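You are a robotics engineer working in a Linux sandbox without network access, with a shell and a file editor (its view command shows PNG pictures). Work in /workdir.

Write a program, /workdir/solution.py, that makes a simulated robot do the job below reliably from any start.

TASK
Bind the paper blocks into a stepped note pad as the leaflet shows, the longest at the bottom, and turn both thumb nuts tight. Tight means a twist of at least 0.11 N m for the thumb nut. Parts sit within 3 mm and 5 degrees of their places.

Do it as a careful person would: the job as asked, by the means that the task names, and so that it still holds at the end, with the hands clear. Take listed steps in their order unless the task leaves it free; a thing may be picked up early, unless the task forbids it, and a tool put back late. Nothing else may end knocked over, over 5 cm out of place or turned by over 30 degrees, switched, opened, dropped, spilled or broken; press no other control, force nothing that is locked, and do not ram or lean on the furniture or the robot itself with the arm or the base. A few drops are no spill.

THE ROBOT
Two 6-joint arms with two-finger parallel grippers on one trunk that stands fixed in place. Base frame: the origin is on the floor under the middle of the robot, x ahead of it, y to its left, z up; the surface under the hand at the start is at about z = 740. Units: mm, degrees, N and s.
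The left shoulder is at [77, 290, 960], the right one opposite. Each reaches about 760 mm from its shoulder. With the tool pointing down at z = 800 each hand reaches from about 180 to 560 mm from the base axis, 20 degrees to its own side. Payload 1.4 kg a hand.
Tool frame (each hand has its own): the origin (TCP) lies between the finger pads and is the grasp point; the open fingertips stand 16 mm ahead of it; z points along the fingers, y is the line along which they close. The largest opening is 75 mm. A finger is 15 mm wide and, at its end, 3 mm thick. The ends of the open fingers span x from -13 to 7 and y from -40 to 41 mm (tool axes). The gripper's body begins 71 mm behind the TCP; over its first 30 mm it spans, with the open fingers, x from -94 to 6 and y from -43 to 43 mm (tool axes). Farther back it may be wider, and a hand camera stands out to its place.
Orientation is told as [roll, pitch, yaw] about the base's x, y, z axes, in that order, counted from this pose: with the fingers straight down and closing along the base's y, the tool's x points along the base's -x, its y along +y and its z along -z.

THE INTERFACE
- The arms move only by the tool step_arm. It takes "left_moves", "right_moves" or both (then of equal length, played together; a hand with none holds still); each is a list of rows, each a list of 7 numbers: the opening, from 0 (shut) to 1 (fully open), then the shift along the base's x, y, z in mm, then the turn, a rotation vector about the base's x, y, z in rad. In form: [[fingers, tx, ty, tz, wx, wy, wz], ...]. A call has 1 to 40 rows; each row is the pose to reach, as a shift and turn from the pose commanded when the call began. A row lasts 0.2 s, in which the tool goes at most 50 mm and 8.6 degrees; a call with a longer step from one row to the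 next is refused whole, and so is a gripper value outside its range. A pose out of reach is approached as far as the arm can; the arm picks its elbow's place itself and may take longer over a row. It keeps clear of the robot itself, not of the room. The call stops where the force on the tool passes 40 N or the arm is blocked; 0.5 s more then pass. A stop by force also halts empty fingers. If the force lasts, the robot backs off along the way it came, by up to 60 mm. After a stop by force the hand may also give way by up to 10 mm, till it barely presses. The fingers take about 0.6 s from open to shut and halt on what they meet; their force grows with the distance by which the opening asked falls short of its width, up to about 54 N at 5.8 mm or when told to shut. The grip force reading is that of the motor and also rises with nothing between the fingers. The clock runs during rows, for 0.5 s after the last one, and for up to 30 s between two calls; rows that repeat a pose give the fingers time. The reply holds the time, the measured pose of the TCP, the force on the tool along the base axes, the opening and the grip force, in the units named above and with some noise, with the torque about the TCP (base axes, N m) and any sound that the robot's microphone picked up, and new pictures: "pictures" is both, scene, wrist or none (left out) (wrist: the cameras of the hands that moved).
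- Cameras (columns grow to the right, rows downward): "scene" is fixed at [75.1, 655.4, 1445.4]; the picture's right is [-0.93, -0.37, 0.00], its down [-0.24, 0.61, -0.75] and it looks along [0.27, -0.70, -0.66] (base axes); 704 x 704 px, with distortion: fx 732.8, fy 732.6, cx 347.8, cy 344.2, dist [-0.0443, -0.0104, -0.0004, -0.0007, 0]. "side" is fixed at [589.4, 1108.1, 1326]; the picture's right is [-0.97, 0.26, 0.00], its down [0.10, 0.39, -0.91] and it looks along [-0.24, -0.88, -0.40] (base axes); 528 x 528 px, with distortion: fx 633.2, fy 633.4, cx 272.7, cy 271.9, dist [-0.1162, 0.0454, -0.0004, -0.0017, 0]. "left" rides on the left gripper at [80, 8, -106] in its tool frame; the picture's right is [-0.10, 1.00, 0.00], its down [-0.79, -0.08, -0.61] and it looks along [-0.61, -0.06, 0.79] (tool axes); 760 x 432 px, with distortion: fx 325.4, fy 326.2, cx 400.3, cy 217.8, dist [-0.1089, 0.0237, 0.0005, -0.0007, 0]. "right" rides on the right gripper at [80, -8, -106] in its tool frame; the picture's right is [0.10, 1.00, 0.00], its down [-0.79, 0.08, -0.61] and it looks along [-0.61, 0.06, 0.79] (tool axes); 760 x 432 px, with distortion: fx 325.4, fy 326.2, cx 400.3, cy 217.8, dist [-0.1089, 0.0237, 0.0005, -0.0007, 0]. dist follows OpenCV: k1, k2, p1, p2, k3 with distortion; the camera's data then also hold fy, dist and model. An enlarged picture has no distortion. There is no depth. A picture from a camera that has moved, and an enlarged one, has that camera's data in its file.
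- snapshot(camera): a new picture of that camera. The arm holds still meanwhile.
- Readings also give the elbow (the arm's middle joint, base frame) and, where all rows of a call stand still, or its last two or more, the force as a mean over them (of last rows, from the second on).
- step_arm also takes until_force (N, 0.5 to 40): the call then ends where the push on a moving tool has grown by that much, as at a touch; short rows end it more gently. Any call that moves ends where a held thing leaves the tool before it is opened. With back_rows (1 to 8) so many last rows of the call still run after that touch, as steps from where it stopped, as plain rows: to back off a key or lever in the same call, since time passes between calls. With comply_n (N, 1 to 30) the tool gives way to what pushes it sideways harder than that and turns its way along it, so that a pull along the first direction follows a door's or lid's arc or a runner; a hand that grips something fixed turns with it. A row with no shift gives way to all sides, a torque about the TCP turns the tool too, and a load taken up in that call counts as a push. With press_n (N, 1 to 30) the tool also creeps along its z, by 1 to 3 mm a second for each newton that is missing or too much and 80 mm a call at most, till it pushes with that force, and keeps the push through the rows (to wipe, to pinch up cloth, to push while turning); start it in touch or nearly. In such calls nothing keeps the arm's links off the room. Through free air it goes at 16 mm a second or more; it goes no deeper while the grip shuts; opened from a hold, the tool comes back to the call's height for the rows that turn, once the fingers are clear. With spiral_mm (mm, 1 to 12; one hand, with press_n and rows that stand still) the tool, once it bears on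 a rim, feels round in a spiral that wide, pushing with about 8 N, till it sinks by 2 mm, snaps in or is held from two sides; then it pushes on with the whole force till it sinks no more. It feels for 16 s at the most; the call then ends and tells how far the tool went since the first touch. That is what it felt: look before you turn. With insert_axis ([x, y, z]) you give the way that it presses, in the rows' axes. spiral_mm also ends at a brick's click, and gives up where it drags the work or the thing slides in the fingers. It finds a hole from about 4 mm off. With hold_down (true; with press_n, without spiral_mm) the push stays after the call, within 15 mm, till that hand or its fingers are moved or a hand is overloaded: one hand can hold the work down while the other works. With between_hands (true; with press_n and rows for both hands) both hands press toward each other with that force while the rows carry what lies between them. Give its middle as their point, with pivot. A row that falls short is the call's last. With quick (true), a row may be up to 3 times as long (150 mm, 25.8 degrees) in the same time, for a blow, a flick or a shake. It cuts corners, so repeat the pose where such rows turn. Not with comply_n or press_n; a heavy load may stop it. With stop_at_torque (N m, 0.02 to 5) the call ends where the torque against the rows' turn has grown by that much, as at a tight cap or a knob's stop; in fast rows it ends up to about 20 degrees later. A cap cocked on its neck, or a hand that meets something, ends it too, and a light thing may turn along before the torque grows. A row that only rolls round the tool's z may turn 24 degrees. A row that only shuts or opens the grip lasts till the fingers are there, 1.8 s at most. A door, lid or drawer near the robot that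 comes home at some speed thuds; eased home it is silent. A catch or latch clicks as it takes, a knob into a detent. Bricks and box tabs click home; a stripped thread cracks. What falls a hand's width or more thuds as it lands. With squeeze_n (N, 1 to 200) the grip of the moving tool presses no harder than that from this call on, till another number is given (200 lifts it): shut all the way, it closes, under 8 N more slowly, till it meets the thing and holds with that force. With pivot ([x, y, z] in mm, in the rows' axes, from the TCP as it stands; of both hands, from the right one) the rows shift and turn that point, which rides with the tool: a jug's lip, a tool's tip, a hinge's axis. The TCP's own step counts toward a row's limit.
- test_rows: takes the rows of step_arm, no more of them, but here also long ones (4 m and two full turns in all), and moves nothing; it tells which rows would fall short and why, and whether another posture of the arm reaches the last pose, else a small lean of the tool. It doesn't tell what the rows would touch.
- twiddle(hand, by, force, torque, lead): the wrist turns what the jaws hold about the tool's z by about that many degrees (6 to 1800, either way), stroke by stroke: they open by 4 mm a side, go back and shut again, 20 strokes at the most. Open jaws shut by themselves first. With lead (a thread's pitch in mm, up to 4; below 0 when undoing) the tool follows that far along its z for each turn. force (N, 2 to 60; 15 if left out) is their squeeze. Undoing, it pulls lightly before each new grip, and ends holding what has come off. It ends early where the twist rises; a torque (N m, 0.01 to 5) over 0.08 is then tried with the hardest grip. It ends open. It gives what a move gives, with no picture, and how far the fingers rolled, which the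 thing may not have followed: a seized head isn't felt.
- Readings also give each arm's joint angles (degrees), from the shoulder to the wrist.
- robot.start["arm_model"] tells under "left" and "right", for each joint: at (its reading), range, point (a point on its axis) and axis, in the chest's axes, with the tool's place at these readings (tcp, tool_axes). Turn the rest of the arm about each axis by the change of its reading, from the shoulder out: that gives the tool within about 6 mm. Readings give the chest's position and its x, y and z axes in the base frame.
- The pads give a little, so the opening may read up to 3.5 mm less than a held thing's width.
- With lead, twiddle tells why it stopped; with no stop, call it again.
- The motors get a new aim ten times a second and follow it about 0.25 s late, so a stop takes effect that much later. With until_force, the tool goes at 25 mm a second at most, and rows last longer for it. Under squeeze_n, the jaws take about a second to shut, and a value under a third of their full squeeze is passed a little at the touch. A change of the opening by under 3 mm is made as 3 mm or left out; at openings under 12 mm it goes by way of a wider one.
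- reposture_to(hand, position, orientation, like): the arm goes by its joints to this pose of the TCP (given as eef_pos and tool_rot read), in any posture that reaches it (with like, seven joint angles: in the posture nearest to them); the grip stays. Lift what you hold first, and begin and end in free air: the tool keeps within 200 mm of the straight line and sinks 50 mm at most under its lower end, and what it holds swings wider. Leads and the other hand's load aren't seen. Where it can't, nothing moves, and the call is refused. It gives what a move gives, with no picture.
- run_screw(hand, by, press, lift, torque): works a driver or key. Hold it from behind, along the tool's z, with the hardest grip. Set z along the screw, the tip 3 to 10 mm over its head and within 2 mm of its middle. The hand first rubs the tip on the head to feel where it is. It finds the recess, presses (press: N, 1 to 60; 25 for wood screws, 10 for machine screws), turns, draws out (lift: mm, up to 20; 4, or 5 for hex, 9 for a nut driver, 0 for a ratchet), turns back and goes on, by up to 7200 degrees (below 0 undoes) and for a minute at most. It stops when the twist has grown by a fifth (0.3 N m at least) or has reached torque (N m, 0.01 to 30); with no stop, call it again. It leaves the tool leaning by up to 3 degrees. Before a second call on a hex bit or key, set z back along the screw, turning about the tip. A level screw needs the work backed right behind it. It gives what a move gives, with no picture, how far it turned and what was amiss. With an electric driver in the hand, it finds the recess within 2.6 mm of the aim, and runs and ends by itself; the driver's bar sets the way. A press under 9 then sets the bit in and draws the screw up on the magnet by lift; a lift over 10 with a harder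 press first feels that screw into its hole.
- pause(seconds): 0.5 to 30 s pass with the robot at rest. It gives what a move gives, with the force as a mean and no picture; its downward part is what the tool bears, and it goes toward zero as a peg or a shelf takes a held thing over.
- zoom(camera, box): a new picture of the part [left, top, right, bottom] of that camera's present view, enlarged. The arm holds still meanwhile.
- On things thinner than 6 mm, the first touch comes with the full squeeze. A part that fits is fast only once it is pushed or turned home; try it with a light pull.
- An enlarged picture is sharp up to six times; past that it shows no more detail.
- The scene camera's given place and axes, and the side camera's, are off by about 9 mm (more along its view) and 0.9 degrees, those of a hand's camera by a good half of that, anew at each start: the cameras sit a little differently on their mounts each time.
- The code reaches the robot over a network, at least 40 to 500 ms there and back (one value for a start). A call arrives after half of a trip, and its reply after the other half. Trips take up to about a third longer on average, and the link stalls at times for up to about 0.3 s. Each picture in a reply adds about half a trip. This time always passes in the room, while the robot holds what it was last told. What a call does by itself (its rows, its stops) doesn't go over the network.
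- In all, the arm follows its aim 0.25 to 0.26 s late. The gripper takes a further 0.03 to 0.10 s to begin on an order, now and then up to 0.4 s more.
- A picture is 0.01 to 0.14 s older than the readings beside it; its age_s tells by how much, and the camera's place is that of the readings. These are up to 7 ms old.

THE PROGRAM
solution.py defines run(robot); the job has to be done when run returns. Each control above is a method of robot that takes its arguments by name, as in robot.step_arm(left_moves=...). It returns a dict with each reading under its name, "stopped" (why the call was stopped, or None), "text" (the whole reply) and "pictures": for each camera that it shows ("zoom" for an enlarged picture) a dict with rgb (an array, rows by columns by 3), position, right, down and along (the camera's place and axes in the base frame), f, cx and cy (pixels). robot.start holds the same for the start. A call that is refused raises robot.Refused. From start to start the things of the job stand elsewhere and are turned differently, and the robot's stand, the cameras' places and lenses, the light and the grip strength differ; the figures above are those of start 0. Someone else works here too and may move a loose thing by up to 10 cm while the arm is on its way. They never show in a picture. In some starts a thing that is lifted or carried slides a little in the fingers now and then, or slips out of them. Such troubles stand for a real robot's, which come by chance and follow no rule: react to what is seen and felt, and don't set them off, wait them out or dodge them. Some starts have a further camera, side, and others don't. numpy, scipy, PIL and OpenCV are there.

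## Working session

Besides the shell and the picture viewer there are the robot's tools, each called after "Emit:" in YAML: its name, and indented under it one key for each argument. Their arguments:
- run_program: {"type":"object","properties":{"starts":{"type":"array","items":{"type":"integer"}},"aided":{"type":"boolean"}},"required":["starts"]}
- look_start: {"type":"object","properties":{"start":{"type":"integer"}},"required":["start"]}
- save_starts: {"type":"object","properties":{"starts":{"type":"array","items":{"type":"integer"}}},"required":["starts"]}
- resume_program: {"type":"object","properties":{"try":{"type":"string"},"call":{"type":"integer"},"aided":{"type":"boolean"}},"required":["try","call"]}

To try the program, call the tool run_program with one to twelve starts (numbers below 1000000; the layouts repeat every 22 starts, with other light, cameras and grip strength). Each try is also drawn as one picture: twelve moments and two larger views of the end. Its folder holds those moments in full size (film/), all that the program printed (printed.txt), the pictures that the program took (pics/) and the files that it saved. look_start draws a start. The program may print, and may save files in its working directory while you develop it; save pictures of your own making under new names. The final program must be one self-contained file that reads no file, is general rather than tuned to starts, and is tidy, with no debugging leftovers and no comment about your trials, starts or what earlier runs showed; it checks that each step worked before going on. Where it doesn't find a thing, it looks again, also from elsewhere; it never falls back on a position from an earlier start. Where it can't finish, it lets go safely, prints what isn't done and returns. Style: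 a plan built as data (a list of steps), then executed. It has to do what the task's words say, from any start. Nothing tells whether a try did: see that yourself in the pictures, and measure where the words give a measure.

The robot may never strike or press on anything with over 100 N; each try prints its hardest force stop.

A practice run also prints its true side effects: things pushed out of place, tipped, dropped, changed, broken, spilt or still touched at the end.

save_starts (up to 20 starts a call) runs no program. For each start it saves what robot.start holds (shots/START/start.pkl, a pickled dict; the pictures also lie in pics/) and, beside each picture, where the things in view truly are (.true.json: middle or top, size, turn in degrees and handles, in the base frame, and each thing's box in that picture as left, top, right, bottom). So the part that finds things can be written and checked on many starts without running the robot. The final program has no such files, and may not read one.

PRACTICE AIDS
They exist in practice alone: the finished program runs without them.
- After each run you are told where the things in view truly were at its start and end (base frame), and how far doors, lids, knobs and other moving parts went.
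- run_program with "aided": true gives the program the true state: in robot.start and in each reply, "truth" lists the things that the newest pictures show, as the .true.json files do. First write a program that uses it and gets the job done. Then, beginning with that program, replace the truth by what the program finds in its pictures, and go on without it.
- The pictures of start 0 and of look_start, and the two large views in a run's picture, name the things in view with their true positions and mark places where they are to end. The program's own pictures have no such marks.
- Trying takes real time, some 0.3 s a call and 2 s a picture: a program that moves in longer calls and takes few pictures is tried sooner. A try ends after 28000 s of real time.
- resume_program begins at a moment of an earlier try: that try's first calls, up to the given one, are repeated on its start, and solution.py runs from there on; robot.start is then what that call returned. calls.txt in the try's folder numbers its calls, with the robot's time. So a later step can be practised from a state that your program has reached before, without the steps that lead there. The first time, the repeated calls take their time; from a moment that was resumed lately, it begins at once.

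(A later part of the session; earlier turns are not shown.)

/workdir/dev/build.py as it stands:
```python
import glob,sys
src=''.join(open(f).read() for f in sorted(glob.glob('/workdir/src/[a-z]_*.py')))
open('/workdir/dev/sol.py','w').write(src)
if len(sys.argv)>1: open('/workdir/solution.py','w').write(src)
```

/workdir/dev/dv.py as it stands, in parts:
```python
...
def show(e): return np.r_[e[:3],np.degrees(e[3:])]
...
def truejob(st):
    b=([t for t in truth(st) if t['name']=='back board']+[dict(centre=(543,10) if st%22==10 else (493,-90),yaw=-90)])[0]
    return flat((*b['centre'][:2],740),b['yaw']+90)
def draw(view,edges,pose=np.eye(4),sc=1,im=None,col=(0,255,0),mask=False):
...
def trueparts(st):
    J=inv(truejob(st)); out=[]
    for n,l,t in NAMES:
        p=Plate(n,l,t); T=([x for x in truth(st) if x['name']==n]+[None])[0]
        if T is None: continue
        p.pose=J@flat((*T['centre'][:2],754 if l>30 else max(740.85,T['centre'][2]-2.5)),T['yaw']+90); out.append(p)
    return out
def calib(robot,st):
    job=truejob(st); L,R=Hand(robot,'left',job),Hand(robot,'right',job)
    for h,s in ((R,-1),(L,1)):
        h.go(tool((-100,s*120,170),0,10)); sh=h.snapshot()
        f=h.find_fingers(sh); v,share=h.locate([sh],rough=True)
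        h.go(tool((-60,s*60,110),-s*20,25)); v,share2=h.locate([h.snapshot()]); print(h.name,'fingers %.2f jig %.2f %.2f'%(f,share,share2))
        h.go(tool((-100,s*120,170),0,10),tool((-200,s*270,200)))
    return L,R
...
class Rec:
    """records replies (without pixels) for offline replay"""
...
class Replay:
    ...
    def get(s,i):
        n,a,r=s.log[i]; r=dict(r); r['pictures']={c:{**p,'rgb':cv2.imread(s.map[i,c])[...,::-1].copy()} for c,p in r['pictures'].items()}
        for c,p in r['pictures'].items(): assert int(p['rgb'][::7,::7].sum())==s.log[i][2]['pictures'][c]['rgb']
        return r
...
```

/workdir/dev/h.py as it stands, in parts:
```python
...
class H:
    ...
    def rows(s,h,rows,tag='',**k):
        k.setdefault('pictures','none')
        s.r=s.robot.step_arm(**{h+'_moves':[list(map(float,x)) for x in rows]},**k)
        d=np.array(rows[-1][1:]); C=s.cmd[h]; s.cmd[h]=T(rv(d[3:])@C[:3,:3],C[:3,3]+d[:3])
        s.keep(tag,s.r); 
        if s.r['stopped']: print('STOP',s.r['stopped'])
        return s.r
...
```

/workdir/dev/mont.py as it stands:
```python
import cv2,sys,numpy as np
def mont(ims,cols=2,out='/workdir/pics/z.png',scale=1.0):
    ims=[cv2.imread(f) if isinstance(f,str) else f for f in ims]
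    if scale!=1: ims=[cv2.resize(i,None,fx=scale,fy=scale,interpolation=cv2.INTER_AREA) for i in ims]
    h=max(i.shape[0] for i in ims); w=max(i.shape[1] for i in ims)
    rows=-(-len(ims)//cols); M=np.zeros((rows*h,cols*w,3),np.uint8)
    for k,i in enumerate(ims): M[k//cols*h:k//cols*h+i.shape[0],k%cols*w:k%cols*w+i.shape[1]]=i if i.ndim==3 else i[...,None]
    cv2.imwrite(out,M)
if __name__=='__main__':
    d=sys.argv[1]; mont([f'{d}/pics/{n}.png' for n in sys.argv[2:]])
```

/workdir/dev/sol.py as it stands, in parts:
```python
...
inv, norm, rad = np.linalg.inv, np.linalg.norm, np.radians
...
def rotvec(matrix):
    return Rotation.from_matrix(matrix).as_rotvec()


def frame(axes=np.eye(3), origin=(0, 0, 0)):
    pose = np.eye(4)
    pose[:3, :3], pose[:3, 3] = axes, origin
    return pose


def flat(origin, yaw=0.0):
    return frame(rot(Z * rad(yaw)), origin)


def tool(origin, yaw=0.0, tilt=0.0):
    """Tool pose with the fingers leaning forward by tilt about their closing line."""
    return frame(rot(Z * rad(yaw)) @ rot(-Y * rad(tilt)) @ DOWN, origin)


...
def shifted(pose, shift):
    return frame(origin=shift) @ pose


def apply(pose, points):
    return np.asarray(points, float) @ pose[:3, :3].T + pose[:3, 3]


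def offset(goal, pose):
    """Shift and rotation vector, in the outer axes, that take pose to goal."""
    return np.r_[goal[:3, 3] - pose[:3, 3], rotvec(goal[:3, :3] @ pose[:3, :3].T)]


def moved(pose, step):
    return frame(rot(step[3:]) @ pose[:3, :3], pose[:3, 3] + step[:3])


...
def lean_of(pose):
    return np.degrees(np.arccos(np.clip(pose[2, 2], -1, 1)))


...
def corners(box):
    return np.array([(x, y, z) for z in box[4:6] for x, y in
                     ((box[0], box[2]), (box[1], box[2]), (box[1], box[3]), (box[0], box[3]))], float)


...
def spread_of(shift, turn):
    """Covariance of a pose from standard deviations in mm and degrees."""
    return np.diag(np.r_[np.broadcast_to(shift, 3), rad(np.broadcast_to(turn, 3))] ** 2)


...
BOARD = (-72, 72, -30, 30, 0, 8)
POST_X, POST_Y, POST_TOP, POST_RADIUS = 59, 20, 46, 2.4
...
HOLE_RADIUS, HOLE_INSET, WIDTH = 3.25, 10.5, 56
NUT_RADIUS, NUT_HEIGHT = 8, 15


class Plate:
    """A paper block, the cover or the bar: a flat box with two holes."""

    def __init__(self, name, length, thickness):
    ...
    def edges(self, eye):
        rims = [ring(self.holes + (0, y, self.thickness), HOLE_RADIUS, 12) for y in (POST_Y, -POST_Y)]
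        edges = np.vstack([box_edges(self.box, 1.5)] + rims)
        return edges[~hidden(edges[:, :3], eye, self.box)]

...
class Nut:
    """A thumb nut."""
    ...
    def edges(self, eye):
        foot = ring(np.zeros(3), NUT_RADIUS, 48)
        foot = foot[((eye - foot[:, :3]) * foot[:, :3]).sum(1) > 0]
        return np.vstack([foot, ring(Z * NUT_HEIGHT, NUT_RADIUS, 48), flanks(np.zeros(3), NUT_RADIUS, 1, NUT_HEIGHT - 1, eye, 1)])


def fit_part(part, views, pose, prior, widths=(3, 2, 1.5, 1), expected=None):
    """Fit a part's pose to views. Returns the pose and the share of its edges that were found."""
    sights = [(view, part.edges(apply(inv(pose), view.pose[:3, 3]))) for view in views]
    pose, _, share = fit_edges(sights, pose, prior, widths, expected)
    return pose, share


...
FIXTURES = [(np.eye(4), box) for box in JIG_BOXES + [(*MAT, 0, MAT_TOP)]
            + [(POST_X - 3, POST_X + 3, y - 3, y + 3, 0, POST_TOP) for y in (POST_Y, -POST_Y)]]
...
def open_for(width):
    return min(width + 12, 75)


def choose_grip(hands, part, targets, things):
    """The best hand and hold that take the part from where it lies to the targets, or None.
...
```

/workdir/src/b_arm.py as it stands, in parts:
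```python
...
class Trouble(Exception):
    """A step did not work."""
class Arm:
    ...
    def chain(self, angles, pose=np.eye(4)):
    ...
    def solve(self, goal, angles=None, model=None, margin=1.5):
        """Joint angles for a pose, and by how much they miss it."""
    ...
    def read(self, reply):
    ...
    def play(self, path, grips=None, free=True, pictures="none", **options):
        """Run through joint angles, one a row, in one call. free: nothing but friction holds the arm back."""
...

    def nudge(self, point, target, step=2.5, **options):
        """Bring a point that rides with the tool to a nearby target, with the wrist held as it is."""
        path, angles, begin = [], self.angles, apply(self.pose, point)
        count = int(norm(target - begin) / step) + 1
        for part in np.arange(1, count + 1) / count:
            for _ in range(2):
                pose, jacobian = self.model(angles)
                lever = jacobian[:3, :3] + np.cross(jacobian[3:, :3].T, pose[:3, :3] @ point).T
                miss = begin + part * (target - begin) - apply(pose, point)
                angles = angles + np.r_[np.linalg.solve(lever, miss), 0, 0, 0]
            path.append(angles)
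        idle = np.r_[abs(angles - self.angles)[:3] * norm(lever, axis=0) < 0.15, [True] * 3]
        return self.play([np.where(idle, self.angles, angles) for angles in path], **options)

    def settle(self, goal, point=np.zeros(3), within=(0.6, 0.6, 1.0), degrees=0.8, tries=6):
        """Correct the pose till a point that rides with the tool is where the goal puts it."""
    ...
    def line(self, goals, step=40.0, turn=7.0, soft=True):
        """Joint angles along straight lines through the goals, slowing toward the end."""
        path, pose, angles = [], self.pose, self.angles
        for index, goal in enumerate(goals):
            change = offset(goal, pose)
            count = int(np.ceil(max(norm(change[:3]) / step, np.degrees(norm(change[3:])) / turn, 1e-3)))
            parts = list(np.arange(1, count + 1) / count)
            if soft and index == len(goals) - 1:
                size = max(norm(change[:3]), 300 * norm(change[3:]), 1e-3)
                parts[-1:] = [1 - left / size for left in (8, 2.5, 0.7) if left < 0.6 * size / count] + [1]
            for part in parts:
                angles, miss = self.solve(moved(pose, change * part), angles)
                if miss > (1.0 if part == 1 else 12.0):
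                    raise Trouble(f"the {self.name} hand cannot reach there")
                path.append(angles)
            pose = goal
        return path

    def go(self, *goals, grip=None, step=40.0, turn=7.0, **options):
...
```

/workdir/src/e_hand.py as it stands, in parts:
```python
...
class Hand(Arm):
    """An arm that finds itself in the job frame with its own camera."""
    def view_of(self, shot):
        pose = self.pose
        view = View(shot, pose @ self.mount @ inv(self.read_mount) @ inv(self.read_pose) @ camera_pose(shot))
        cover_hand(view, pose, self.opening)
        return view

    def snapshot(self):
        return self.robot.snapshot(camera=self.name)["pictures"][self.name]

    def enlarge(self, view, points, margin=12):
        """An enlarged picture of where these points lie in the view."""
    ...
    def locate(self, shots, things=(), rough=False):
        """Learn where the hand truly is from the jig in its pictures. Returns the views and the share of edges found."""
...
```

```bash
cd /workdir; python3 - <<'EOF'
s=open('src/b_arm.py').read()
s=s.replace("if miss > (1.0 if part == 1 else 12.0):","if miss > (1.0 if part == 1 and index == len(goals) - 1 else 15.0):")
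open('src/b_arm.py','w').write(s)
EOF
cat > src/h_job.py <<'EOF'


# ---------------------------------------------------------------- the job

CLEAR_HEIGHT = 85           # a hand whose TCP is this high passes over the posts and all else
PLATE_SQUEEZE, NUT_SQUEEZE = 10, 20


class Job:
    def __init__(self, robot):
        self.robot, self.hands, self.busy = robot, [], None
        self.plates = {row[0]: Plate(*row) for row in PLATES}
        self.nuts, self.level = [Nut(), Nut()], BOARD[5]

    def things(self, but=None):
        return [(part.pose, part.box) for part in [*self.plates.values(), *self.nuts]
                if part is not but and part.pose is not None]

    def park(self, hand):
        self.travel(hand, hand.to_job @ tool((250, 20 + 320 * hand.way, 970)))
        self.busy = None

    def travel(self, hand, goal, **options):
        """Go to a pose over the top of everything, with the other hand out of the way."""
        if self.busy not in (None, hand):
            self.park(self.busy)
        self.busy = hand
        stops = [shifted(pose, Z * (CLEAR_HEIGHT - pose[2, 3])) for pose in (hand.pose, goal) if pose[2, 3] < CLEAR_HEIGHT]
        reply = hand.go(*stops, goal, **options)
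        if reply["stopped"]:
            raise Trouble(f"the {hand.name} arm was stopped on its way: {reply['stopped']}")

    def inspect(self, hand, part, hold):
        """See where the hand is and how the part sits in it. Returns the part's pose in the tool's frame."""
        shot, pose = hand.snapshot(), hand.pose @ hold
        close = hand.enlarge(hand.view_of(shot), apply(pose, corners((-30, 12, -30, 30, 0, 4)) + part.holes), 25)
        views, share = hand.locate([shot, close], self.things(part) + [(pose, part.box)])
        pose, seen = fit_part(part, views, hand.pose @ hold, spread_of((3, 1.5, 3), (2, 3, 1.5)), (5, 4, 3, 2, 1.5, 1))
        LOG("inspect", part, views, pose, "%.2f %.2f" % (share, seen), "slip", offset(inv(hand.pose @ hold) @ pose, np.eye(4)),
            "at", np.r_[apply(pose, part.holes), rotvec(pose[:3, :3])])
        part.pose = pose
        return inv(hand.pose) @ pose

    def take(self, part, targets, squeeze):
        """Pick a part up in a hold that reaches the targets. Returns the hand, the hold and the targets."""
        choice = choose_grip(self.hands, part, targets, FIXTURES + self.things(part))
        if choice is None:
            raise Trouble(f"no hand can take the {part.name}")
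        hand, grip, width, targets = choice
        self.travel(hand, shifted(part.pose @ grip, Z * 40), grip=open_for(width) / 75)
        views, share = hand.locate([hand.snapshot()], self.things())
        pose, seen = fit_part(part, views, part.pose, spread_of((3, 3, 1), (1, 1, 3)), (5, 4, 3, 2, 1.5, 1))
        LOG("hover", part, views, pose, hand.name, 180 - lean_of(grip), "%.2f %.2f" % (share, seen), offset(pose, part.pose))
        part.pose = pose
        goal = pose @ grip
        hand.go(shifted(goal, Z * 5))
        hand.settle(shifted(goal, Z * 4), within=(0.8, 0.8, 2))
        hand.settle(goal, within=(1.2, 1.0, 0.6), degrees=2)
        hold = inv(hand.pose) @ pose
        hand.squeeze(squeeze)
        LOG("grip", None, None, None, hand.opening, offset(goal, hand.pose))
        hand.go(shifted(hand.pose, Z * 30))
        return hand, hold, targets

    def thread(self, part):
        """Put a plate over the posts and down on the stack."""
        seat = flat(np.array([POST_X, 0, self.level]) - part.holes)
        hand, hold, (seat, _) = self.take(part, [seat, shifted(seat, Z * (POST_TOP + 12 - self.level))], PLATE_SQUEEZE)

        def goal(height):
            return shifted(seat, Z * (height - self.level)) @ inv(hold)

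        self.travel(hand, goal(POST_TOP + 12))
        hold = self.inspect(hand, part, hold)
        for _ in range(5):
            hand.settle(goal(POST_TOP + 4), apply(hold, part.holes), (0.35, 0.35, 1.2))
            hold = self.inspect(hand, part, hold)
            if norm(apply(part.pose, part.holes)[:2] - (POST_X, 0)) < 0.6:
                break
        hand.nudge(apply(hold, part.holes), np.array([POST_X, 0, POST_TOP - 5.5]), 1.5, free=False)
        hold = self.inspect(hand, part, hold)
        tips = -apply(inv(hold), (5.2, 0, 16))[2]
        low = self.level + max(tips + 1.5, 0.5)
        if low < POST_TOP - 7:
            hand.go(goal(low), step=5, free=False)
        hand.release(open_for(WIDTH))
        hand.go(shifted(hand.pose, Z * 50))
        part.pose = seat
        views, share = hand.locate([hand.snapshot()], self.things())
        pose, seen = fit_part(part, views, seat, spread_of(1.5, 1.5))
        LOG("placed", part, views, pose, "%.2f %.2f" % (share, seen), offset(pose, seat))
        self.level += part.thickness
EOF
cat >> src/e_hand.py <<'EOF'

    def squeeze(self, force):
        return self.play([self.angles] * 3, [0.0] * 3, squeeze_n=force)

    def release(self, opening):
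        return self.play([self.angles] * 2, [opening / 75] * 2)
EOF
python3 - <<'EOF'
s=open('/workdir/src/f_parts.py').read()
s=s.replace("NUT_RADIUS, NUT_HEIGHT = 8, 15\n","""NUT_RADIUS, NUT_HEIGHT = 8, 15
PLATES = [          # name, length, thickness
    ("purple paper block", 134, 3), ("blue paper block", 126, 3), ("teal paper block", 118, 3),
    ("green paper block", 110, 3), ("yellow paper block", 102, 3), ("orange paper block", 94, 3),
    ("red paper block", 86, 3), ("pink paper block", 78, 3), ("front cover", 70, 2), ("binding bar", 22, 5)]
""")
open('/workdir/src/f_parts.py','w').write(s)
EOF
cat >> dev/dv.py <<'EOF'
import sol
NPIC=[0]
def LOG(tag,part=None,views=None,pose=None,*a):
    f=lambda x:(np.array2string(show(x) if x.shape==(6,) else x,precision=1,suppress_small=True) if isinstance(x,np.ndarray) else '%.2f'%x if isinstance(x,float) else str(x))
    n=''
    if views is not None and SAVE[0]:
        NPIC[0]+=1; n='#%d'%NPIC[0]; os.makedirs('dbg',exist_ok=True)
        ims=[draw(v,part.edges(apply(inv(pose),v.pose[:3,3])),pose) if pose is not None else v.rgb[...,::-1] for v in views]
        cv2.imwrite('dbg/%03d.jpg'%NPIC[0],np.hstack(ims),[cv2.IMWRITE_JPEG_QUALITY,92])
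    line=' '.join([tag,n,part.name[:6] if part else '']+[f(x) for x in a])
    if QUIET[0]: open('log.txt','a').write(line+'\n')
    else: print(line)
SAVE=[True]; QUIET=[True]
sol.LOG=LOG
def startno(): return int(os.getcwd().split('start')[-1].split('_')[0])
def dump(job,name):
    rb=job.robot; job.robot=None; rs=[h.reply for h in job.hands]
    for h in job.hands: h.robot=None; h.reply=None
    pickle.dump(job,open(name,'wb')); job.robot=rb
    for h,r in zip(job.hands,rs): h.robot=rb; h.reply=r
def load(name,robot):
    job=pickle.load(open(name,'rb')); job.robot=robot
    for h in job.hands: h.robot=robot
    return job
EOF
python3 dev/build.py
cat > solution.py <<'EOF'
import sys; sys.path.insert(0,'/workdir/dev')
from dv import *
def run(robot):
    robot=Rec(robot); st=startno(); job=Job(robot); job.hands=calib(robot,st)
    for p in trueparts(st): job.plates[p.name].pose=p.pose
    for p in job.plates.values(): job.thread(p)
    dump(job,'stack.pkl')
EOF
```

```text
(no output)
```

Emit:
run_program:
  starts: [1]

```text
start 1: the program crashed; ended at 33 s after 23 calls; force stops 0; side effects: pad purple is still touched; picture: runs/016_start1/film.png
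truly, at the start (base frame, mm): purple paper block middle [522.0, 113.0, 755.0], turned -89.0 degrees; blue paper block middle [526.0, -175.0, 755.0], turned -91.0 degrees; teal paper block middle [530.0, -95.0, 755.0], turned -89.0 degrees; green paper block middle [534.0, 196.0, 755.0], turned -91.0 degrees; yellow paper block middle [538.0, -259.0, 755.0], turned -89.0 degrees; orange paper block middle [385.0, 115.0, 755.0], turned -91.0 degrees; red paper block middle [389.0, -176.0, 755.0], turned -89.0 degrees; pink paper block middle [551.0, 287.0, 755.0], turned -91.0 degrees; front cover middle [397.0, 196.0, 755.0], turned -89.0 degrees; binding bar middle [361.0, -16.0, 742.0], turned -143.0 degrees; thumb nut middle [315.0, 48.0, 747.0], turned -88.0 degrees; thumb nut middle [301.0, -56.0, 747.0], turned -61.0 degrees; green tape roll middle [455.0, 400.0, 747.0], turned -90.0 degrees; back board middle [493.0, 10.0, 763.0], turned -90.0 degrees; blue tape roll middle [390.0, 475.0, 747.0], turned -90.0 degrees; red tape roll middle [552.0, 400.0, 747.0], turned -90.0 degrees
truly, at the end (base frame, mm): purple paper block middle [496.0, 8.0, 804.0], turned -90.0 degrees; blue paper block middle [526.0, -175.0, 755.0], turned -91.0 degrees; teal paper block middle [530.0, -95.0, 755.0], turned -89.0 degrees; green paper block middle [534.0, 196.0, 755.0], turned -91.0 degrees; yellow paper block middle [538.0, -259.0, 755.0], turned -89.0 degrees; orange paper block middle [385.0, 115.0, 755.0], turned -91.0 degrees; red paper block middle [389.0, -176.0, 755.0], turned -89.0 degrees; pink paper block middle [551.0, 287.0, 755.0], turned -91.0 degrees; front cover middle [397.0, 196.0, 755.0], turned -89.0 degrees; binding bar middle [361.0, -16.0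, 742.0], turned -143.0 degrees; thumb nut middle [315.0, 48.0, 747.0], turned -88.0 degrees; thumb nut middle [301.0, -56.0, 747.0], turned -61.0 degrees; back board middle [493.0, 10.0, 763.0], turned -90.0 degrees; leaflet middle [691.0, 10.0, 873.0], turned -90.0 degrees; green tape roll middle [455.0, 400.0, 747.0], turned -90.0 degrees; red tape roll middle [552.0, 400.0, 747.0], turned -90.0 degrees
right fingers 0.60 jig 0.52 0.51
left fingers 0.72 jig 0.53 0.57
Traceback (most recent call last):
  File "solution.py", line 6, in run
    for p in job.plates.values(): job.thread(p)
                                  ~~~~~~~~~~^^^
  File "/workdir/dev/sol.py", line 810, in thread
    hold = self.inspect(hand, part, hold)
  File "/workdir/dev/sol.py", line 775, in inspect
    LOG("inspect", part, views, pose, "%.2f %.2f" % (share, seen), "slip", offset(inv(hand.pose @ hold) @ pose, np.eye(4)),
    ~~~^^^^^^^^^^^^^^^^^^^^^^^^^^^^^^^^^^^^^^^^^^^^^^^^^^^^^^^^^^^^^^^^^^^^^^^^^^^^^^^^^^^^^^^^^^^^^^^^^^^^^^^^^^^^^^^^^^^^
  File "/workdir/dev/dv.py", line 93, in LOG
    cv2.imwrite('dbg/%03d.jpg'%NPIC[0],np.hstack(ims),[cv2.IMWRITE_JPEG_QUALITY,92])
                                       ~~~~~~~~~^^^^^
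ValueError: all the input array dimensions except for the concatenation axis must match exactly, but along dimension 0, the array at index 0 has size 432 and the array at index 1 has size 434
```

```bash
cd /workdir; cat runs/016_start1/log.txt | tr -s ' '
```

```text
hover #1 purple left 15.00 0.70 0.83 [ 0.5 0.6 0.1 -0.2 -0. -0.3]
grip 55.20 [-0.9 -1.6 -1.2 0.1 0.1 -0.3]
```

```bash
cd /workdir; python3 - <<'EOF'
s=open('src/e_hand.py').read()
s=s[:s.index("\n    def squeeze")]
open('src/e_hand.py','w').write(s)
s=open('src/b_arm.py').read()
s=s.replace("    def nudge(self","""    def fingers(self, opening, **options):
        \"\"\"Open or shut the fingers, with the arm at rest.\"\"\"
        self.grip = opening / 75
        self.read(self.robot.step_arm(**{self.name + "_moves": [[self.grip] + [0.0] * 6] * 4}, pictures="none", **options))

    def nudge(self""")
open('src/b_arm.py','w').write(s)
s=open('src/h_job.py').read()
s=s.replace("hand.squeeze(squeeze)","hand.fingers(0, squeeze_n=squeeze)").replace("hand.release(","hand.fingers(")
open('src/h_job.py','w').write(s)
s=open('dev/dv.py').read()
s=s.replace("cv2.imwrite('dbg/%03d.jpg'%NPIC[0],np.hstack(ims),[cv2.IMWRITE_JPEG_QUALITY,92])","mont(ims,cols=len(ims),out='dbg/%03d.jpg'%NPIC[0])")
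open('dev/dv.py','w').write(s)
EOF
python3 dev/build.py
```

```text
(no output)
```

Emit:
run_program:
  starts: [1]

```text
start 1: the program crashed; ended at 92 s after 74 calls; force stops 0; side effects: pad blue is still touched; picture: runs/017_start1/film.png
truly, at the start (base frame, mm): purple paper block middle [522.0, 113.0, 755.0], turned -89.0 degrees; blue paper block middle [526.0, -175.0, 755.0], turned -91.0 degrees; teal paper block middle [530.0, -95.0, 755.0], turned -89.0 degrees; green paper block middle [534.0, 196.0, 755.0], turned -91.0 degrees; yellow paper block middle [538.0, -259.0, 755.0], turned -89.0 degrees; orange paper block middle [385.0, 115.0, 755.0], turned -91.0 degrees; red paper block middle [389.0, -176.0, 755.0], turned -89.0 degrees; pink paper block middle [551.0, 287.0, 755.0], turned -91.0 degrees; front cover middle [397.0, 196.0, 755.0], turned -89.0 degrees; binding bar middle [361.0, -16.0, 742.0], turned -143.0 degrees; thumb nut middle [315.0, 48.0, 747.0], turned -88.0 degrees; thumb nut middle [301.0, -56.0, 747.0], turned -61.0 degrees; green tape roll middle [455.0, 400.0, 747.0], turned -90.0 degrees; back board middle [493.0, 10.0, 763.0], turned -90.0 degrees; blue tape roll middle [390.0, 475.0, 747.0], turned -90.0 degrees; red tape roll middle [552.0, 400.0, 747.0], turned -90.0 degrees
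truly, at the end (base frame, mm): purple paper block middle [496.0, 10.0, 749.0], turned -90.0 degrees; blue paper block middle [500.0, 8.0, 789.0], turned -90.0 degrees; teal paper block middle [530.0, -95.0, 755.0], turned -89.0 degrees; green paper block middle [534.0, 196.0, 755.0], turned -91.0 degrees; yellow paper block middle [538.0, -259.0, 755.0], turned -89.0 degrees; orange paper block middle [385.0, 115.0, 755.0], turned -91.0 degrees; red paper block middle [389.0, -176.0, 755.0], turned -89.0 degrees; pink paper block middle [551.0, 287.0, 755.0], turned -91.0 degrees; front cover middle [397.0, 196.0, 755.0], turned -89.0 degrees; binding bar middle [361.0, -16.0, 742.0], turned -143.0 degrees; thumb nut middle [315.0, 48.0, 747.0], turned -88.0 degrees; thumb nut middle [301.0, -56.0, 747.0], turned -61.0 degrees; back board middle [493.0, 10.0, 763.0], turned -90.0 degrees; leaflet middle [691.0, 10.0, 873.0], turned -90.0 degrees; blue tape roll middle [390.0, 475.0, 747.0], turned -90.0 degrees; green tape roll middle [455.0, 400.0, 747.0], turned -90.0 degrees
right fingers 0.60 jig 0.51 0.52
left fingers 0.72 jig 0.53 0.57
Traceback (most recent call last):
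  File "solution.py", line 6, in run
    for p in job.plates.values(): job.thread(p)
                                  ~~~~~~~~~~^^^
  File "/workdir/dev/sol.py", line 811, in thread
    hand.settle(goal(POST_TOP + 4), apply(hold, part.holes), (0.35, 0.35, 1.2))
    ~~~~~~~~~~~^^^^^^^^^^^^^^^^^^^^^^^^^^^^^^^^^^^^^^^^^^^^^^^^^^^^^^^^^^^^^^^^
  File "/workdir/dev/sol.py", line 228, in settle
    self.go(goal)
    ~~~~~~~^^^^^^
  File "/workdir/dev/sol.py", line 254, in go
    path = self.line(goals, step, turn)
  File "/workdir/dev/sol.py", line 248, in line
    raise Trouble(f"the {self.name} hand cannot reach there")
sol.Trouble: the right hand cannot reach there
```

```bash
cd /workdir; cat runs/017_start1/log.txt | tr -s ' '
```

```text
hover #1 purple left 15.00 0.71 0.84 [-0.1 0.6 0.3 -0.1 -0.2 -0.3]
grip 55.40 [-0.3 -0. 1. 0.1 -0.2 0.1]
inspect #2 purple 0.62 0.82 slip [-0.1 0. -0.1 0.2 -0.2 0.2] at [60.4 -0.5 60.4 0.1 -0.8 0.4]
inspect #3 purple 0.62 0.81 slip [ 0.4 -0.6 0.7 0.1 -0.3 -0.1] at [58.9 0.4 48. 0.2 -0.3 -0. ]
inspect #4 purple 0.62 0.80 slip [-0.2 0.6 -0.1 0.1 0.4 0.2] at [59.6 -0.2 39.8 0.5 0.3 0.1]
placed #5 purple 0.58 0.80 [ 0.9 0.1 0.1 -0.1 -0.3 0.2]
hover #6 blue p right 15.00 0.57 0.84 [ 0.2 -0.2 -0.1 -0.2 0. -0.1]
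grip 55.40 [-0.4 -0.9 -1.1 -0. -0.1 0.2]
inspect #7 blue p 0.55 0.82 slip [-0.7 1.1 0.5 -0.1 -0.3 0.6] at [56. 2.1 58.2 -0.3 -0.9 0.8]
inspect #8 blue p 0.59 0.54 slip [ 0.2 -0.9 0.3 -2. -0.3 -0.4] at [58.9 -1.6 50.4 -2.3 -0.1 -0.5]
inspect #9 blue p 0.57 0.81 slip [ 0.1 0.6 -0.8 2. -0. 0.4] at [58.4 -1.2 48.4 1.9 -0.1 0.4]
inspect #10 blue p 0.61 0.82 slip [ 0.6 -0.1 0.5 0.1 -1.7 -0.2] at [59. -1.6 49. -0.1 -1.1 -0.3]
```

```bash
cd /workdir; python3 - <<'EOF'
import sys; sys.path.insert(0,'dev')
from dv import *
rb=Replay('017_start1')
for i in range(48,74):
    n,a,r=rb.log[i]
    if n=='step_arm':
        h='right' if 'right_moves' in a else 'left'; print(i,n,len(a[h+'_moves']),show(np.array(a[h+'_moves'][-1][1:])),r[h+'_eef_pos'],np.delete(r[h+'_joint angles'],2),r[h+'_wrist_force'])
    else:
        p=list(r['pictures'].values())[0]; print(i,n,p['position'],p['right'],p['down'],p.get('age_s'))
mont(['runs/017_start1/dbg/%03d.jpg'%k for k in (8,9)],cols=1)
EOF
```

```text
48 snapshot [394.4   2.  895. ] [-0.07  1.   -0.  ] [0.62 0.04 0.78] 0.02
49 zoom [394.4   2.  895. ] [-0.07  1.   -0.  ] [0.62 0.04 0.78] 0.02
50 step_arm 3 [  2.24  -5.35 -12.63   0.23   2.11  -1.12] [500.1, 4.1, 804.7] [33.8 71.8 30.5 66.5 96.3 35.9] [-2.4, -0.8, 0.6]
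51 step_arm 2 [ 0.74  0.95 -1.37 -0.09 -0.65  0.32] [502.4, 6.1, 801.4] [33.9 73.5 27.9 67.3 96.3 35.9] [-1.3, -1.5, -0.6]
52 step_arm 1 [ 0.65 -1.33  5.96 -0.05 -0.15 -0.1 ] [501.8, 4.0, 802.7] [33.7 73.5 27.5 68.  96.3 35.9] [-2.1, -1.2, -1.3]
53 step_arm 1 [-3.26  4.38 -4.74 -0.21  0.36  0.59] [499.9, 6.2, 799.2] [34.1 73.3 28.6 67.2 96.4 36.1] [-0.6, -0.7, -0.9]
54 step_arm 2 [ 2.53  2.11  8.66  0.66 -1.   -0.1 ] [502.2, 8.6, 808.6] [34.2 72.9 27.5 67.8 96.4 36. ] [3.2, 3.0, -0.6]
55 step_arm 3 [ -3.19  -3.82 -10.82  -0.92   1.33  -0.09] [500.4, 6.8, 802.5] [34.1 74.6 25.2 69.3 96.3 36.1] [5.7, 2.4, -1.1]
56 snapshot [399.1   1.3 889.3] [-0.05  1.   -0.  ] [0.64 0.03 0.77] 0.043
57 zoom [399.    0.8 888. ] [-0.05  1.   -0.  ] [0.64 0.03 0.77] 0.02
58 step_arm 3 [ 4.14 -0.77  6.47  2.93 -0.34  0.22] [501.1, 4.1, 801.3] [33.2 70.  34.9 63.  94.3 35.4] [5.4, 4.5, -0.8]
59 step_arm 1 [-3.79  2.91 -3.5  -0.42  0.09  0.33] [499.2, 5.7, 800.0] [33.5 69.8 35.5 62.7 94.4 35.3] [2.9, 1.0, -0.2]
60 step_arm 2 [ 0.34  0.54 -0.41  0.04 -0.21  0.05] [500.2, 6.3, 801.8] [33.5 70.  34.8 63.  94.4 35.3] [-7.6, -4.3, -0.3]
61 step_arm 1 [-0.65  0.03  0.14 -0.11  0.21  0.07] [499.2, 6.0, 800.1] [33.5 69.6 36.1 62.2 94.4 35.3] [5.3, 4.6, 0.6]
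62 step_arm 2 [ 0.14  0.43 -1.24  0.14 -0.2  -0.  ] [501.5, 8.7, 803.4] [33.6 70.1 34.3 62.9 94.4 35.4] [-2.1, -1.8, -2.0]
63 step_arm 1 [ 1.69 -5.74  0.83 -0.3   0.34 -0.65] [500.6, 4.5, 801.4] [33.3 70.  34.9 63.1 94.4 35.3] [6.9, 5.7, -1.1]
64 snapshot [399.2  -4.4 888.2] [-0.06  1.    0.04] [0.64 0.01 0.77] 0.036
65 zoom [399.2  -4.3 888.1] [-0.06  1.    0.04] [0.64 0.01 0.77] 0.026
66 step_arm 3 [-3.21  3.6   0.82 -2.49  0.4  -0.13] [499.5, 7.2, 803.2] [34.1 76.6 21.1 72.  96.  35.9] [1.5, -0.4, -0.3]
67 step_arm 1 [ 4.11 -2.49  1.63  0.46  0.07 -0.2 ] [501.5, 6.1, 805.4] [33.8 77.2 19.4 72.8 95.9 36. ] [-2.8, -2.4, 0.6]
68 step_arm 1 [-0.57 -0.33 -0.74 -0.09  0.2  -0.14] [501.6, 6.2, 805.7] [33.8 77.1 19.4 72.8 95.9 36. ] [-1.4, -0.3, 0.1]
69 step_arm 1 [-0.48 -0.41 -0.31 -0.11  0.16 -0.01] [499.9, 4.6, 800.7] [33.8 76.4 22.  71.5 95.9 36. ] [4.4, 3.1, -1.6]
70 step_arm 2 [-1.7   4.96  3.02  0.38 -0.55  0.52] [500.7, 8.3, 806.4] [34.1 77.9 17.7 73.7 95.9 36.1] [-0.7, -0.7, -0.4]
71 step_arm 2 [ 1.27 -5.14 -4.74 -0.46  0.7  -0.63] [500.6, 4.9, 800.3] [33.7 76.9 21.1 71.8 95.8 36. ] [-0.3, -0.9, -0.3]
72 snapshot [400.7  -0.1 889. ] [-0.05  1.    0.  ] [0.65 0.03 0.76] 0.022
73 zoom [400.7  -0.2 889. ] [-0.05  1.    0.  ] [0.65 0.03 0.76] 0.042
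```

View /workdir/pics/z.png

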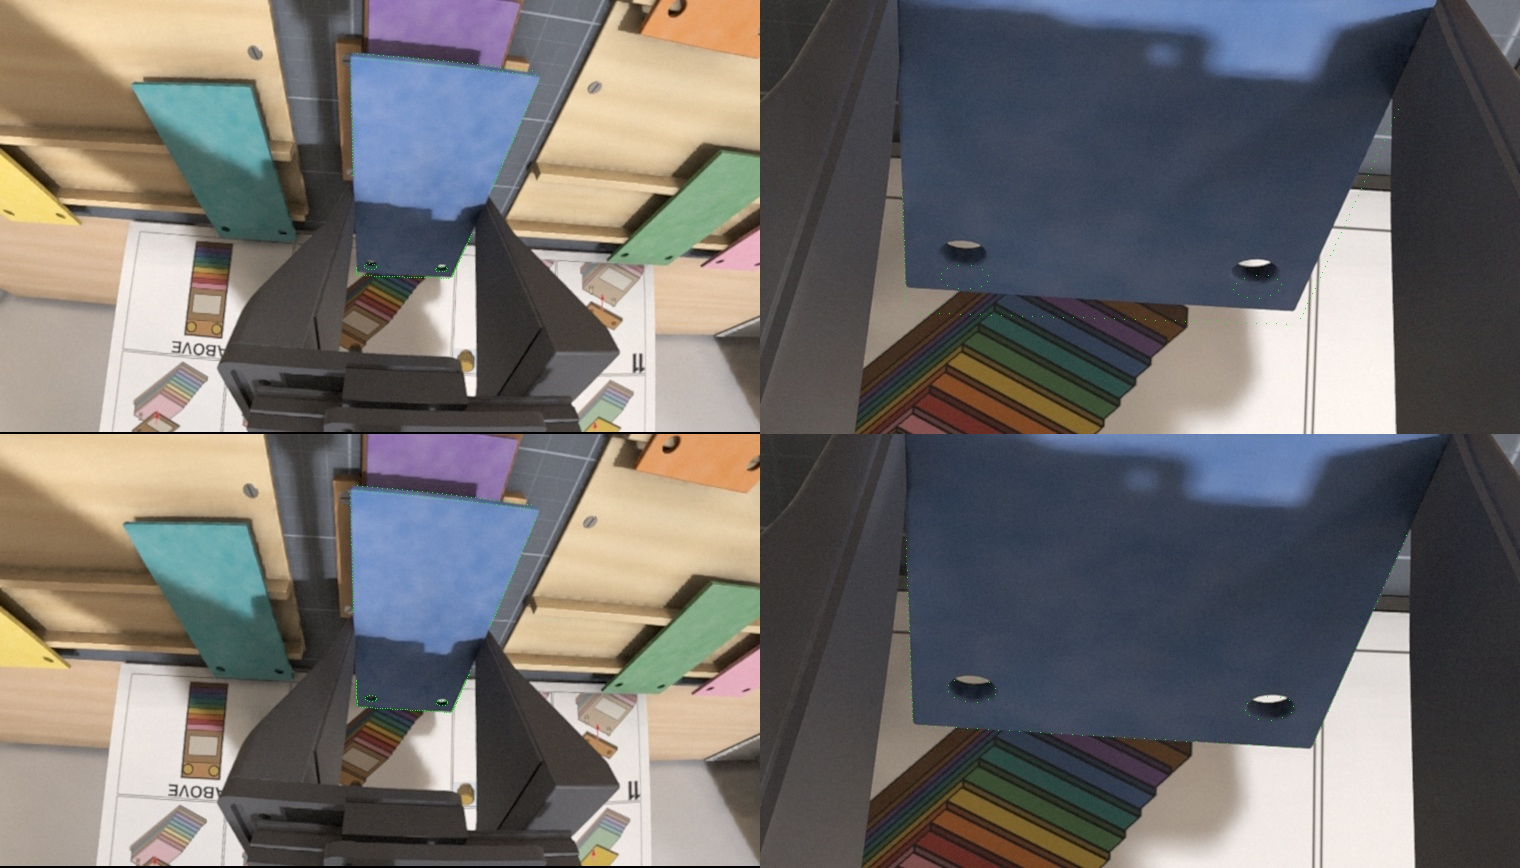

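```bash
cd /workdir; cat > solution.py <<'EOF'
import sys; sys.path.insert(0,'/workdir/dev')
from dv import *
def run(robot):
    job=truejob(1)
    L,R=Hand(robot,'left',job),Hand(robot,'right',job)
    R.go(tool((-200,-270,200))); h=L; log=[]
    def call(tag,rows):
        begin=h.chain(h.aim)[0]
        r=robot.step_arm(left_moves=[[1.,*map(float,x)] for x in rows],pictures='none'); h.read(r); m0=h.motors.copy()
        h.aim=h.solve(moved(begin,np.array(rows[-1])),h.aim,h.chain)[0]
        r=robot.pause(seconds=2); h.read(r)
        J=np.degrees(h.chain(h.motors)[1]); tau=J[:3].T@np.array(r['left_wrist_force'])/1000+J[3:].T@np.array(r['left_torque'])
        log.append((tag,h.aim.copy(),m0,h.motors.copy(),tau))
    e=np.eye(6)
    for tilt in (28,14):
        h.go(tool((-20,0,130),0,20),tool((10,0,90),0,tilt)); call('arrive',[e[0]*0])
        for a in (.01,.3,1):
            for k in range(2): call('zig%g'%a,[e[0]*a*(i%2==0) for i in range(20)])
        for k in range(8): call('x+1',[e[0]])
        for k in range(8): call('x-1',[-e[0]])
        for k in range(6): call('x+1slow',[e[0]*(i+1)/10 for i in range(10)])
    pickle.dump(log,open('log.pkl','wb'))
    with open('log.txt','w') as f:
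        for t,a,m0,m,tau in log: print(t,'q3 %.1f'%m[2],'lag',a-m,'tau',tau,'late %.2f'%abs(m-m0).max(),file=f)
EOF
```

```text
(no output)
```

Emit:
run_program:
  starts: [1]

```text
start 1: the program ran to its end; ended at 284 s after 119 calls; force stops 0; side effects: none; picture: runs/018_start1/film.png
truly, at the start (base frame, mm): purple paper block middle [522.0, 113.0, 755.0], turned -89.0 degrees; blue paper block middle [526.0, -175.0, 755.0], turned -91.0 degrees; teal paper block middle [530.0, -95.0, 755.0], turned -89.0 degrees; green paper block middle [534.0, 196.0, 755.0], turned -91.0 degrees; yellow paper block middle [538.0, -259.0, 755.0], turned -89.0 degrees; orange paper block middle [385.0, 115.0, 755.0], turned -91.0 degrees; red paper block middle [389.0, -176.0, 755.0], turned -89.0 degrees; pink paper block middle [551.0, 287.0, 755.0], turned -91.0 degrees; front cover middle [397.0, 196.0, 755.0], turned -89.0 degrees; binding bar middle [361.0, -16.0, 742.0], turned -143.0 degrees; thumb nut middle [315.0, 48.0, 747.0], turned -88.0 degrees; thumb nut middle [301.0, -56.0, 747.0], turned -61.0 degrees; green tape roll middle [455.0, 400.0, 747.0], turned -90.0 degrees; back board middle [493.0, 10.0, 763.0], turned -90.0 degrees; blue tape roll middle [390.0, 475.0, 747.0], turned -90.0 degrees; red tape roll middle [552.0, 400.0, 747.0], turned -90.0 degrees
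truly, at the end (base frame, mm): purple paper block middle [522.0, 113.0, 755.0], turned -89.0 degrees; blue paper block middle [526.0, -175.0, 755.0], turned -91.0 degrees; teal paper block middle [530.0, -95.0, 755.0], turned -89.0 degrees; green paper block middle [534.0, 196.0, 755.0], turned -91.0 degrees; yellow paper block middle [538.0, -259.0, 755.0], turned -89.0 degrees; orange paper block middle [385.0, 115.0, 755.0], turned -91.0 degrees; red paper block middle [389.0, -176.0, 755.0], turned -89.0 degrees; pink paper block middle [551.0, 287.0, 755.0], turned -91.0 degrees; front cover middle [397.0, 196.0, 755.0], turned -89.0 degrees; binding bar middle [361.0, -16.0, 742.0], turned -143.0 degrees; thumb nut middle [315.0, 48.0, 747.0], turned -88.0 degrees; thumb nut middle [301.0, -56.0, 747.0], turned -61.0 degrees; back board middle [493.0, 10.0, 763.0], turned -90.0 degrees; leaflet middle [691.0, 10.0, 873.0], turned -90.0 degrees; red tape roll middle [552.0, 400.0, 747.0], turned -90.0 degrees; green tape roll middle [455.0, 400.0, 747.0], turned -90.0 degrees
```

```bash
cd /workdir; cat runs/018_start1/log.txt | tr -s ' ' | sed 's/0\././g'
```

```text
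arrive q3 67.2 lag [-.08 .16 .71 -.89 .38 -.26] tau [ .21 -.3 -.02 .13 -.08 -.01] late .04
zig.01 q3 67.3 lag [-.06 .17 .62 -.8 .39 -.25] tau [-.24 .34 .22 .07 .06 -.01] late .04
zig.01 q3 67.3 lag [-.02 .13 .65 -.78 .41 -.21] tau [-.09 -.49 -.21 .03 .06 -.01] late .04
zig.3 q3 67.6 lag [ .02 .08 .33 -.29 .41 -.05] tau [-.11 .67 .82 .5 -. -.03] late .00
zig.3 q3 67.5 lag [ .01 .02 .45 -.41 .32 -.07] tau [ .02 .58 .69 .43 -.03 -.04] late .00
zig1 q3 67.0 lag [ .04 -.33 .97 -.57 .33 -.05] tau [-.2 .36 .42 .27 .03 -.04] late .10
zig1 q3 67.2 lag [ .09 -.26 .77 -.52 .4 -.03] tau [-.26 -.48 -.02 .22 .13 -.04] late .00
x+1 q3 67.2 lag [ .02 -.05 .39 -.37 .38 -.09] tau [-.14 .13 .48 .41 .05 -.04] late .00
x+1 q3 66.9 lag [-. .06 .28 -.28 .31 -.09] tau [ .31 .58 .74 .45 -.15 .01] late .05
x+1 q3 66.5 lag [ . .15 .28 -.25 .31 -.14] tau [ .11 .75 .95 .58 -.07 -.03] late .04
x+1 q3 65.9 lag [ .09 .19 .49 -.31 .24 -.01] tau [ .3 .83 1.05 .65 -.1 -.03] late .13
x+1 q3 65.6 lag [ .01 .16 .43 -.24 .21 -.08] tau [ .14 .29 .63 .47 -.03 -.04] late .06
x+1 q3 65.7 lag [ .07 .39 -.01 -.01 .23 -.03] tau [-.53 .83 .63 .22 .13 -.05] late .04
x+1 q3 65.5 lag [ .07 .35 -.26 .14 .2 -.07] tau [-.5 .45 .38 .15 .11 -.05] late .02
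x+1 q3 64.5 lag [ .07 .02 .41 -.12 .15 -.05] tau [-.26 .48 .44 .2 .08 -.02] late .10
x-1 q3 64.5 lag [ .05 -.16 .76 -.29 .14 -.06] tau [ .02 -.34 -.05 .1 .03 -.01] late .02
x-1 q3 64.7 lag [ .07 -.28 .99 -.37 .19 .05] tau [ .21 -.19 -.15 -.07 -.05 .02] late .08
x-1 q3 65.3 lag [ .09 -.54 .8 -.61 .25 .07] tau [-.12 .47 .05 -.18 .01 .03] late .09
x-1 q3 65.3 lag [ .16 -.75 1.19 -.77 .27 .13] tau [ .09 -.25 -.33 -.2 -.02 .03] late .00
x-1 q3 65.9 lag [ .07 -.8 .96 -.73 .3 .08] tau [ .5 .08 -.34 -.37 -.18 .04] late .07
x-1 q3 66.2 lag [ .15 -.89 1.04 -.83 .3 .12] tau [-.32 -.25 -.48 -.36 .08 -.01] late .07
x-1 q3 66.9 lag [ .25 -.71 .71 -.65 .34 .22] tau [-. -.17 -.68 -.61 -.03 .07] late .06
x-1 q3 67.6 lag [ .19 -.64 .39 -.53 .32 .22] tau [ .05 .04 -.3 -.29 -.02 -.05] late .15
x+1slow q3 67.2 lag [ .1 -.51 .36 -.55 .28 .07] tau [ .05 .22 -.28 -.37 -.01 .04] late .03
x+1slow q3 67.3 lag [ .03 -.15 -.06 -.22 .32 .08] tau [ .1 -.01 -.52 -.51 -.03 .03] late .36
x+1slow q3 66.8 lag [ .18 -.11 .03 -.21 .33 .07] tau [-.01 .41 .64 .45 .01 -.06] late .10
x+1slow q3 66.1 lag [ .09 .08 .31 -.22 .3 .02] tau [ .28 -.23 .07 .18 -.07 -.01] late .12
x+1slow q3 66.0 lag [ .08 .22 .06 -.14 .25 -.09] tau [ .08 .22 .51 .4 -.02 -.01] late .00
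x+1slow q3 65.3 lag [-.06 .09 .36 -.26 .15 -.19] tau [-.16 .07 .34 .31 .08 -.05] late .00
arrive q3 31.7 lag [ .02 .72 .36 .09 -.4 -.14] tau [ .62 -1.12 -1.05 -.73 -.17 .13] late .25
zig.01 q3 32.1 lag [ .03 .82 -.01 .27 -.35 -.14] tau [ .25 -.71 -.83 -.7 -.07 .12] late .13
zig.01 q3 32.3 lag [ .07 .8 -.17 .32 -.37 -.13] tau [ .16 -.91 -.87 -.62 -.03 .12] late .24
zig.3 q3 32.1 lag [-.04 -.06 .02 -.08 -.38 -.18] tau [ .32 .34 .18 . -.06 .04] late .24
zig.3 q3 32.3 lag [ .04 .13 -.26 .15 -.33 -.08] tau [ .04 -.03 .04 .09 .01 -.04] late .03
zig1 q3 31.6 lag [ .02 -.41 .53 -.24 -.37 -.12] tau [ .52 .5 .37 .18 -.13 -.02] late .47
zig1 q3 32.1 lag [ .03 -.13 -.01 .02 -.37 -.11] tau [ .09 .06 -.02 -.07 -.01 .02] late .10
x+1 q3 29.3 lag [-.04 -.63 1.6 -.73 -.37 -.13] tau [ .36 -.73 -.79 -.65 -.07 .11] late .09
x+1 q3 29.4 lag [-.07 .02 .29 -.09 -.4 -.26] tau [-.14 -.01 -.19 -.29 .09 .01] late .17
x+1 q3 26.6 lag [-.09 -.59 1.71 -.9 -.4 -.27] tau [-.3 .04 .05 .05 .13 -.01] late .18
x+1 q3 24.8 lag [-.1 -.6 1.98 -1.11 -.32 -.28] tau [ .3 -.65 -.63 -.5 -.09 .1 ] late .58
x+1 q3 24.3 lag [-.04 -.27 .83 -.48 -.42 -.25] tau [-.12 -.44 -.25 -.06 .05 -.02] late 1.00
x+1 q3 2.5 lag [-.1 -1.24 2.62 -1.51 -.39 -.24] tau [ .42 -.24 -.47 -.61 -.13 .11] late .20
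x+1 q3 2.1 lag [-.13 -.19 .46 -.49 -.35 -.28] tau [ .03 -.43 -.53 -.56 . .09] late .85
x+1 q3 17.8 lag [-.08 1.13 -1.91 .77 -.38 -.3 ] tau [ .14 -.39 -.35 -.29 -.01 .08] late .75
x-1 q3 2.8 lag [-.04 -.35 -.24 -.04 -.42 -.23] tau [-.2 -.15 -.18 -.18 .05 .07] late .23
x-1 q3 25.0 lag [ .07 .48 -1.9 .86 -.32 -.12] tau [ .29 1.14 1.38 1.34 -.1 -.09] late .14
x-1 q3 25.5 lag [ .08 -.25 -.36 .14 -.37 -.1 ] tau [ .4 .72 .91 .89 -.11 -.03] late .29
x-1 q3 28.0 lag [ .12 .07 -1.17 .77 -.33 -.05] tau [-.19 .97 1.32 1.31 .08 -.09] late .33
x-1 q3 28.1 lag [ .1 -.32 .24 .1 -.32 -.02] tau [-.19 .71 .41 .1 .05 -.02] late .26
x-1 q3 29.4 lag [ .16 -.45 .28 -.02 -.29 .01] tau [-.05 .53 .17 -.14 .01 .02] late .00
x-1 q3 31.2 lag [ .2 -.24 -.26 .11 -.24 .12] tau [ .33 .31 .26 .14 -.1 -.02] late .19
x-1 q3 31.1 lag [ .2 -.86 1.01 -.54 -.24 .12] tau [ .04 -.19 -.18 -.14 .04 -.01] late .07
x+1slow q3 29.2 lag [ .05 -.8 1.74 -.78 -.3 -.05] tau [ .32 -.1 .04 .13 -.07 -.02] late .04
x+1slow q3 29.8 lag [ .02 .01 -.08 .09 -.34 -.1 ] tau [ .11 -.19 -.09 .01 -.01 .01] late .04
x+1slow q3 28.5 lag [ .06 .03 -.19 .02 -.22 -.08] tau [-.01 -.19 -.27 -.27 -.01 .02] late .00
x+1slow q3 26.2 lag [ .02 -.21 .64 -.37 -.27 -.19] tau [-.17 -.31 -.23 -.12 .07 -. ] late .04
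x+1slow q3 23.8 lag [-.01 -.7 1.3 -.82 -.34 -.26] tau [-.08 .27 .09 -.07 .04 .01] late .00
x+1slow q3 21.8 lag [-.08 -.58 1.36 -.87 -.32 -.31] tau [ .16 -.11 -.13 -.13 -.05 .04] late .07
```

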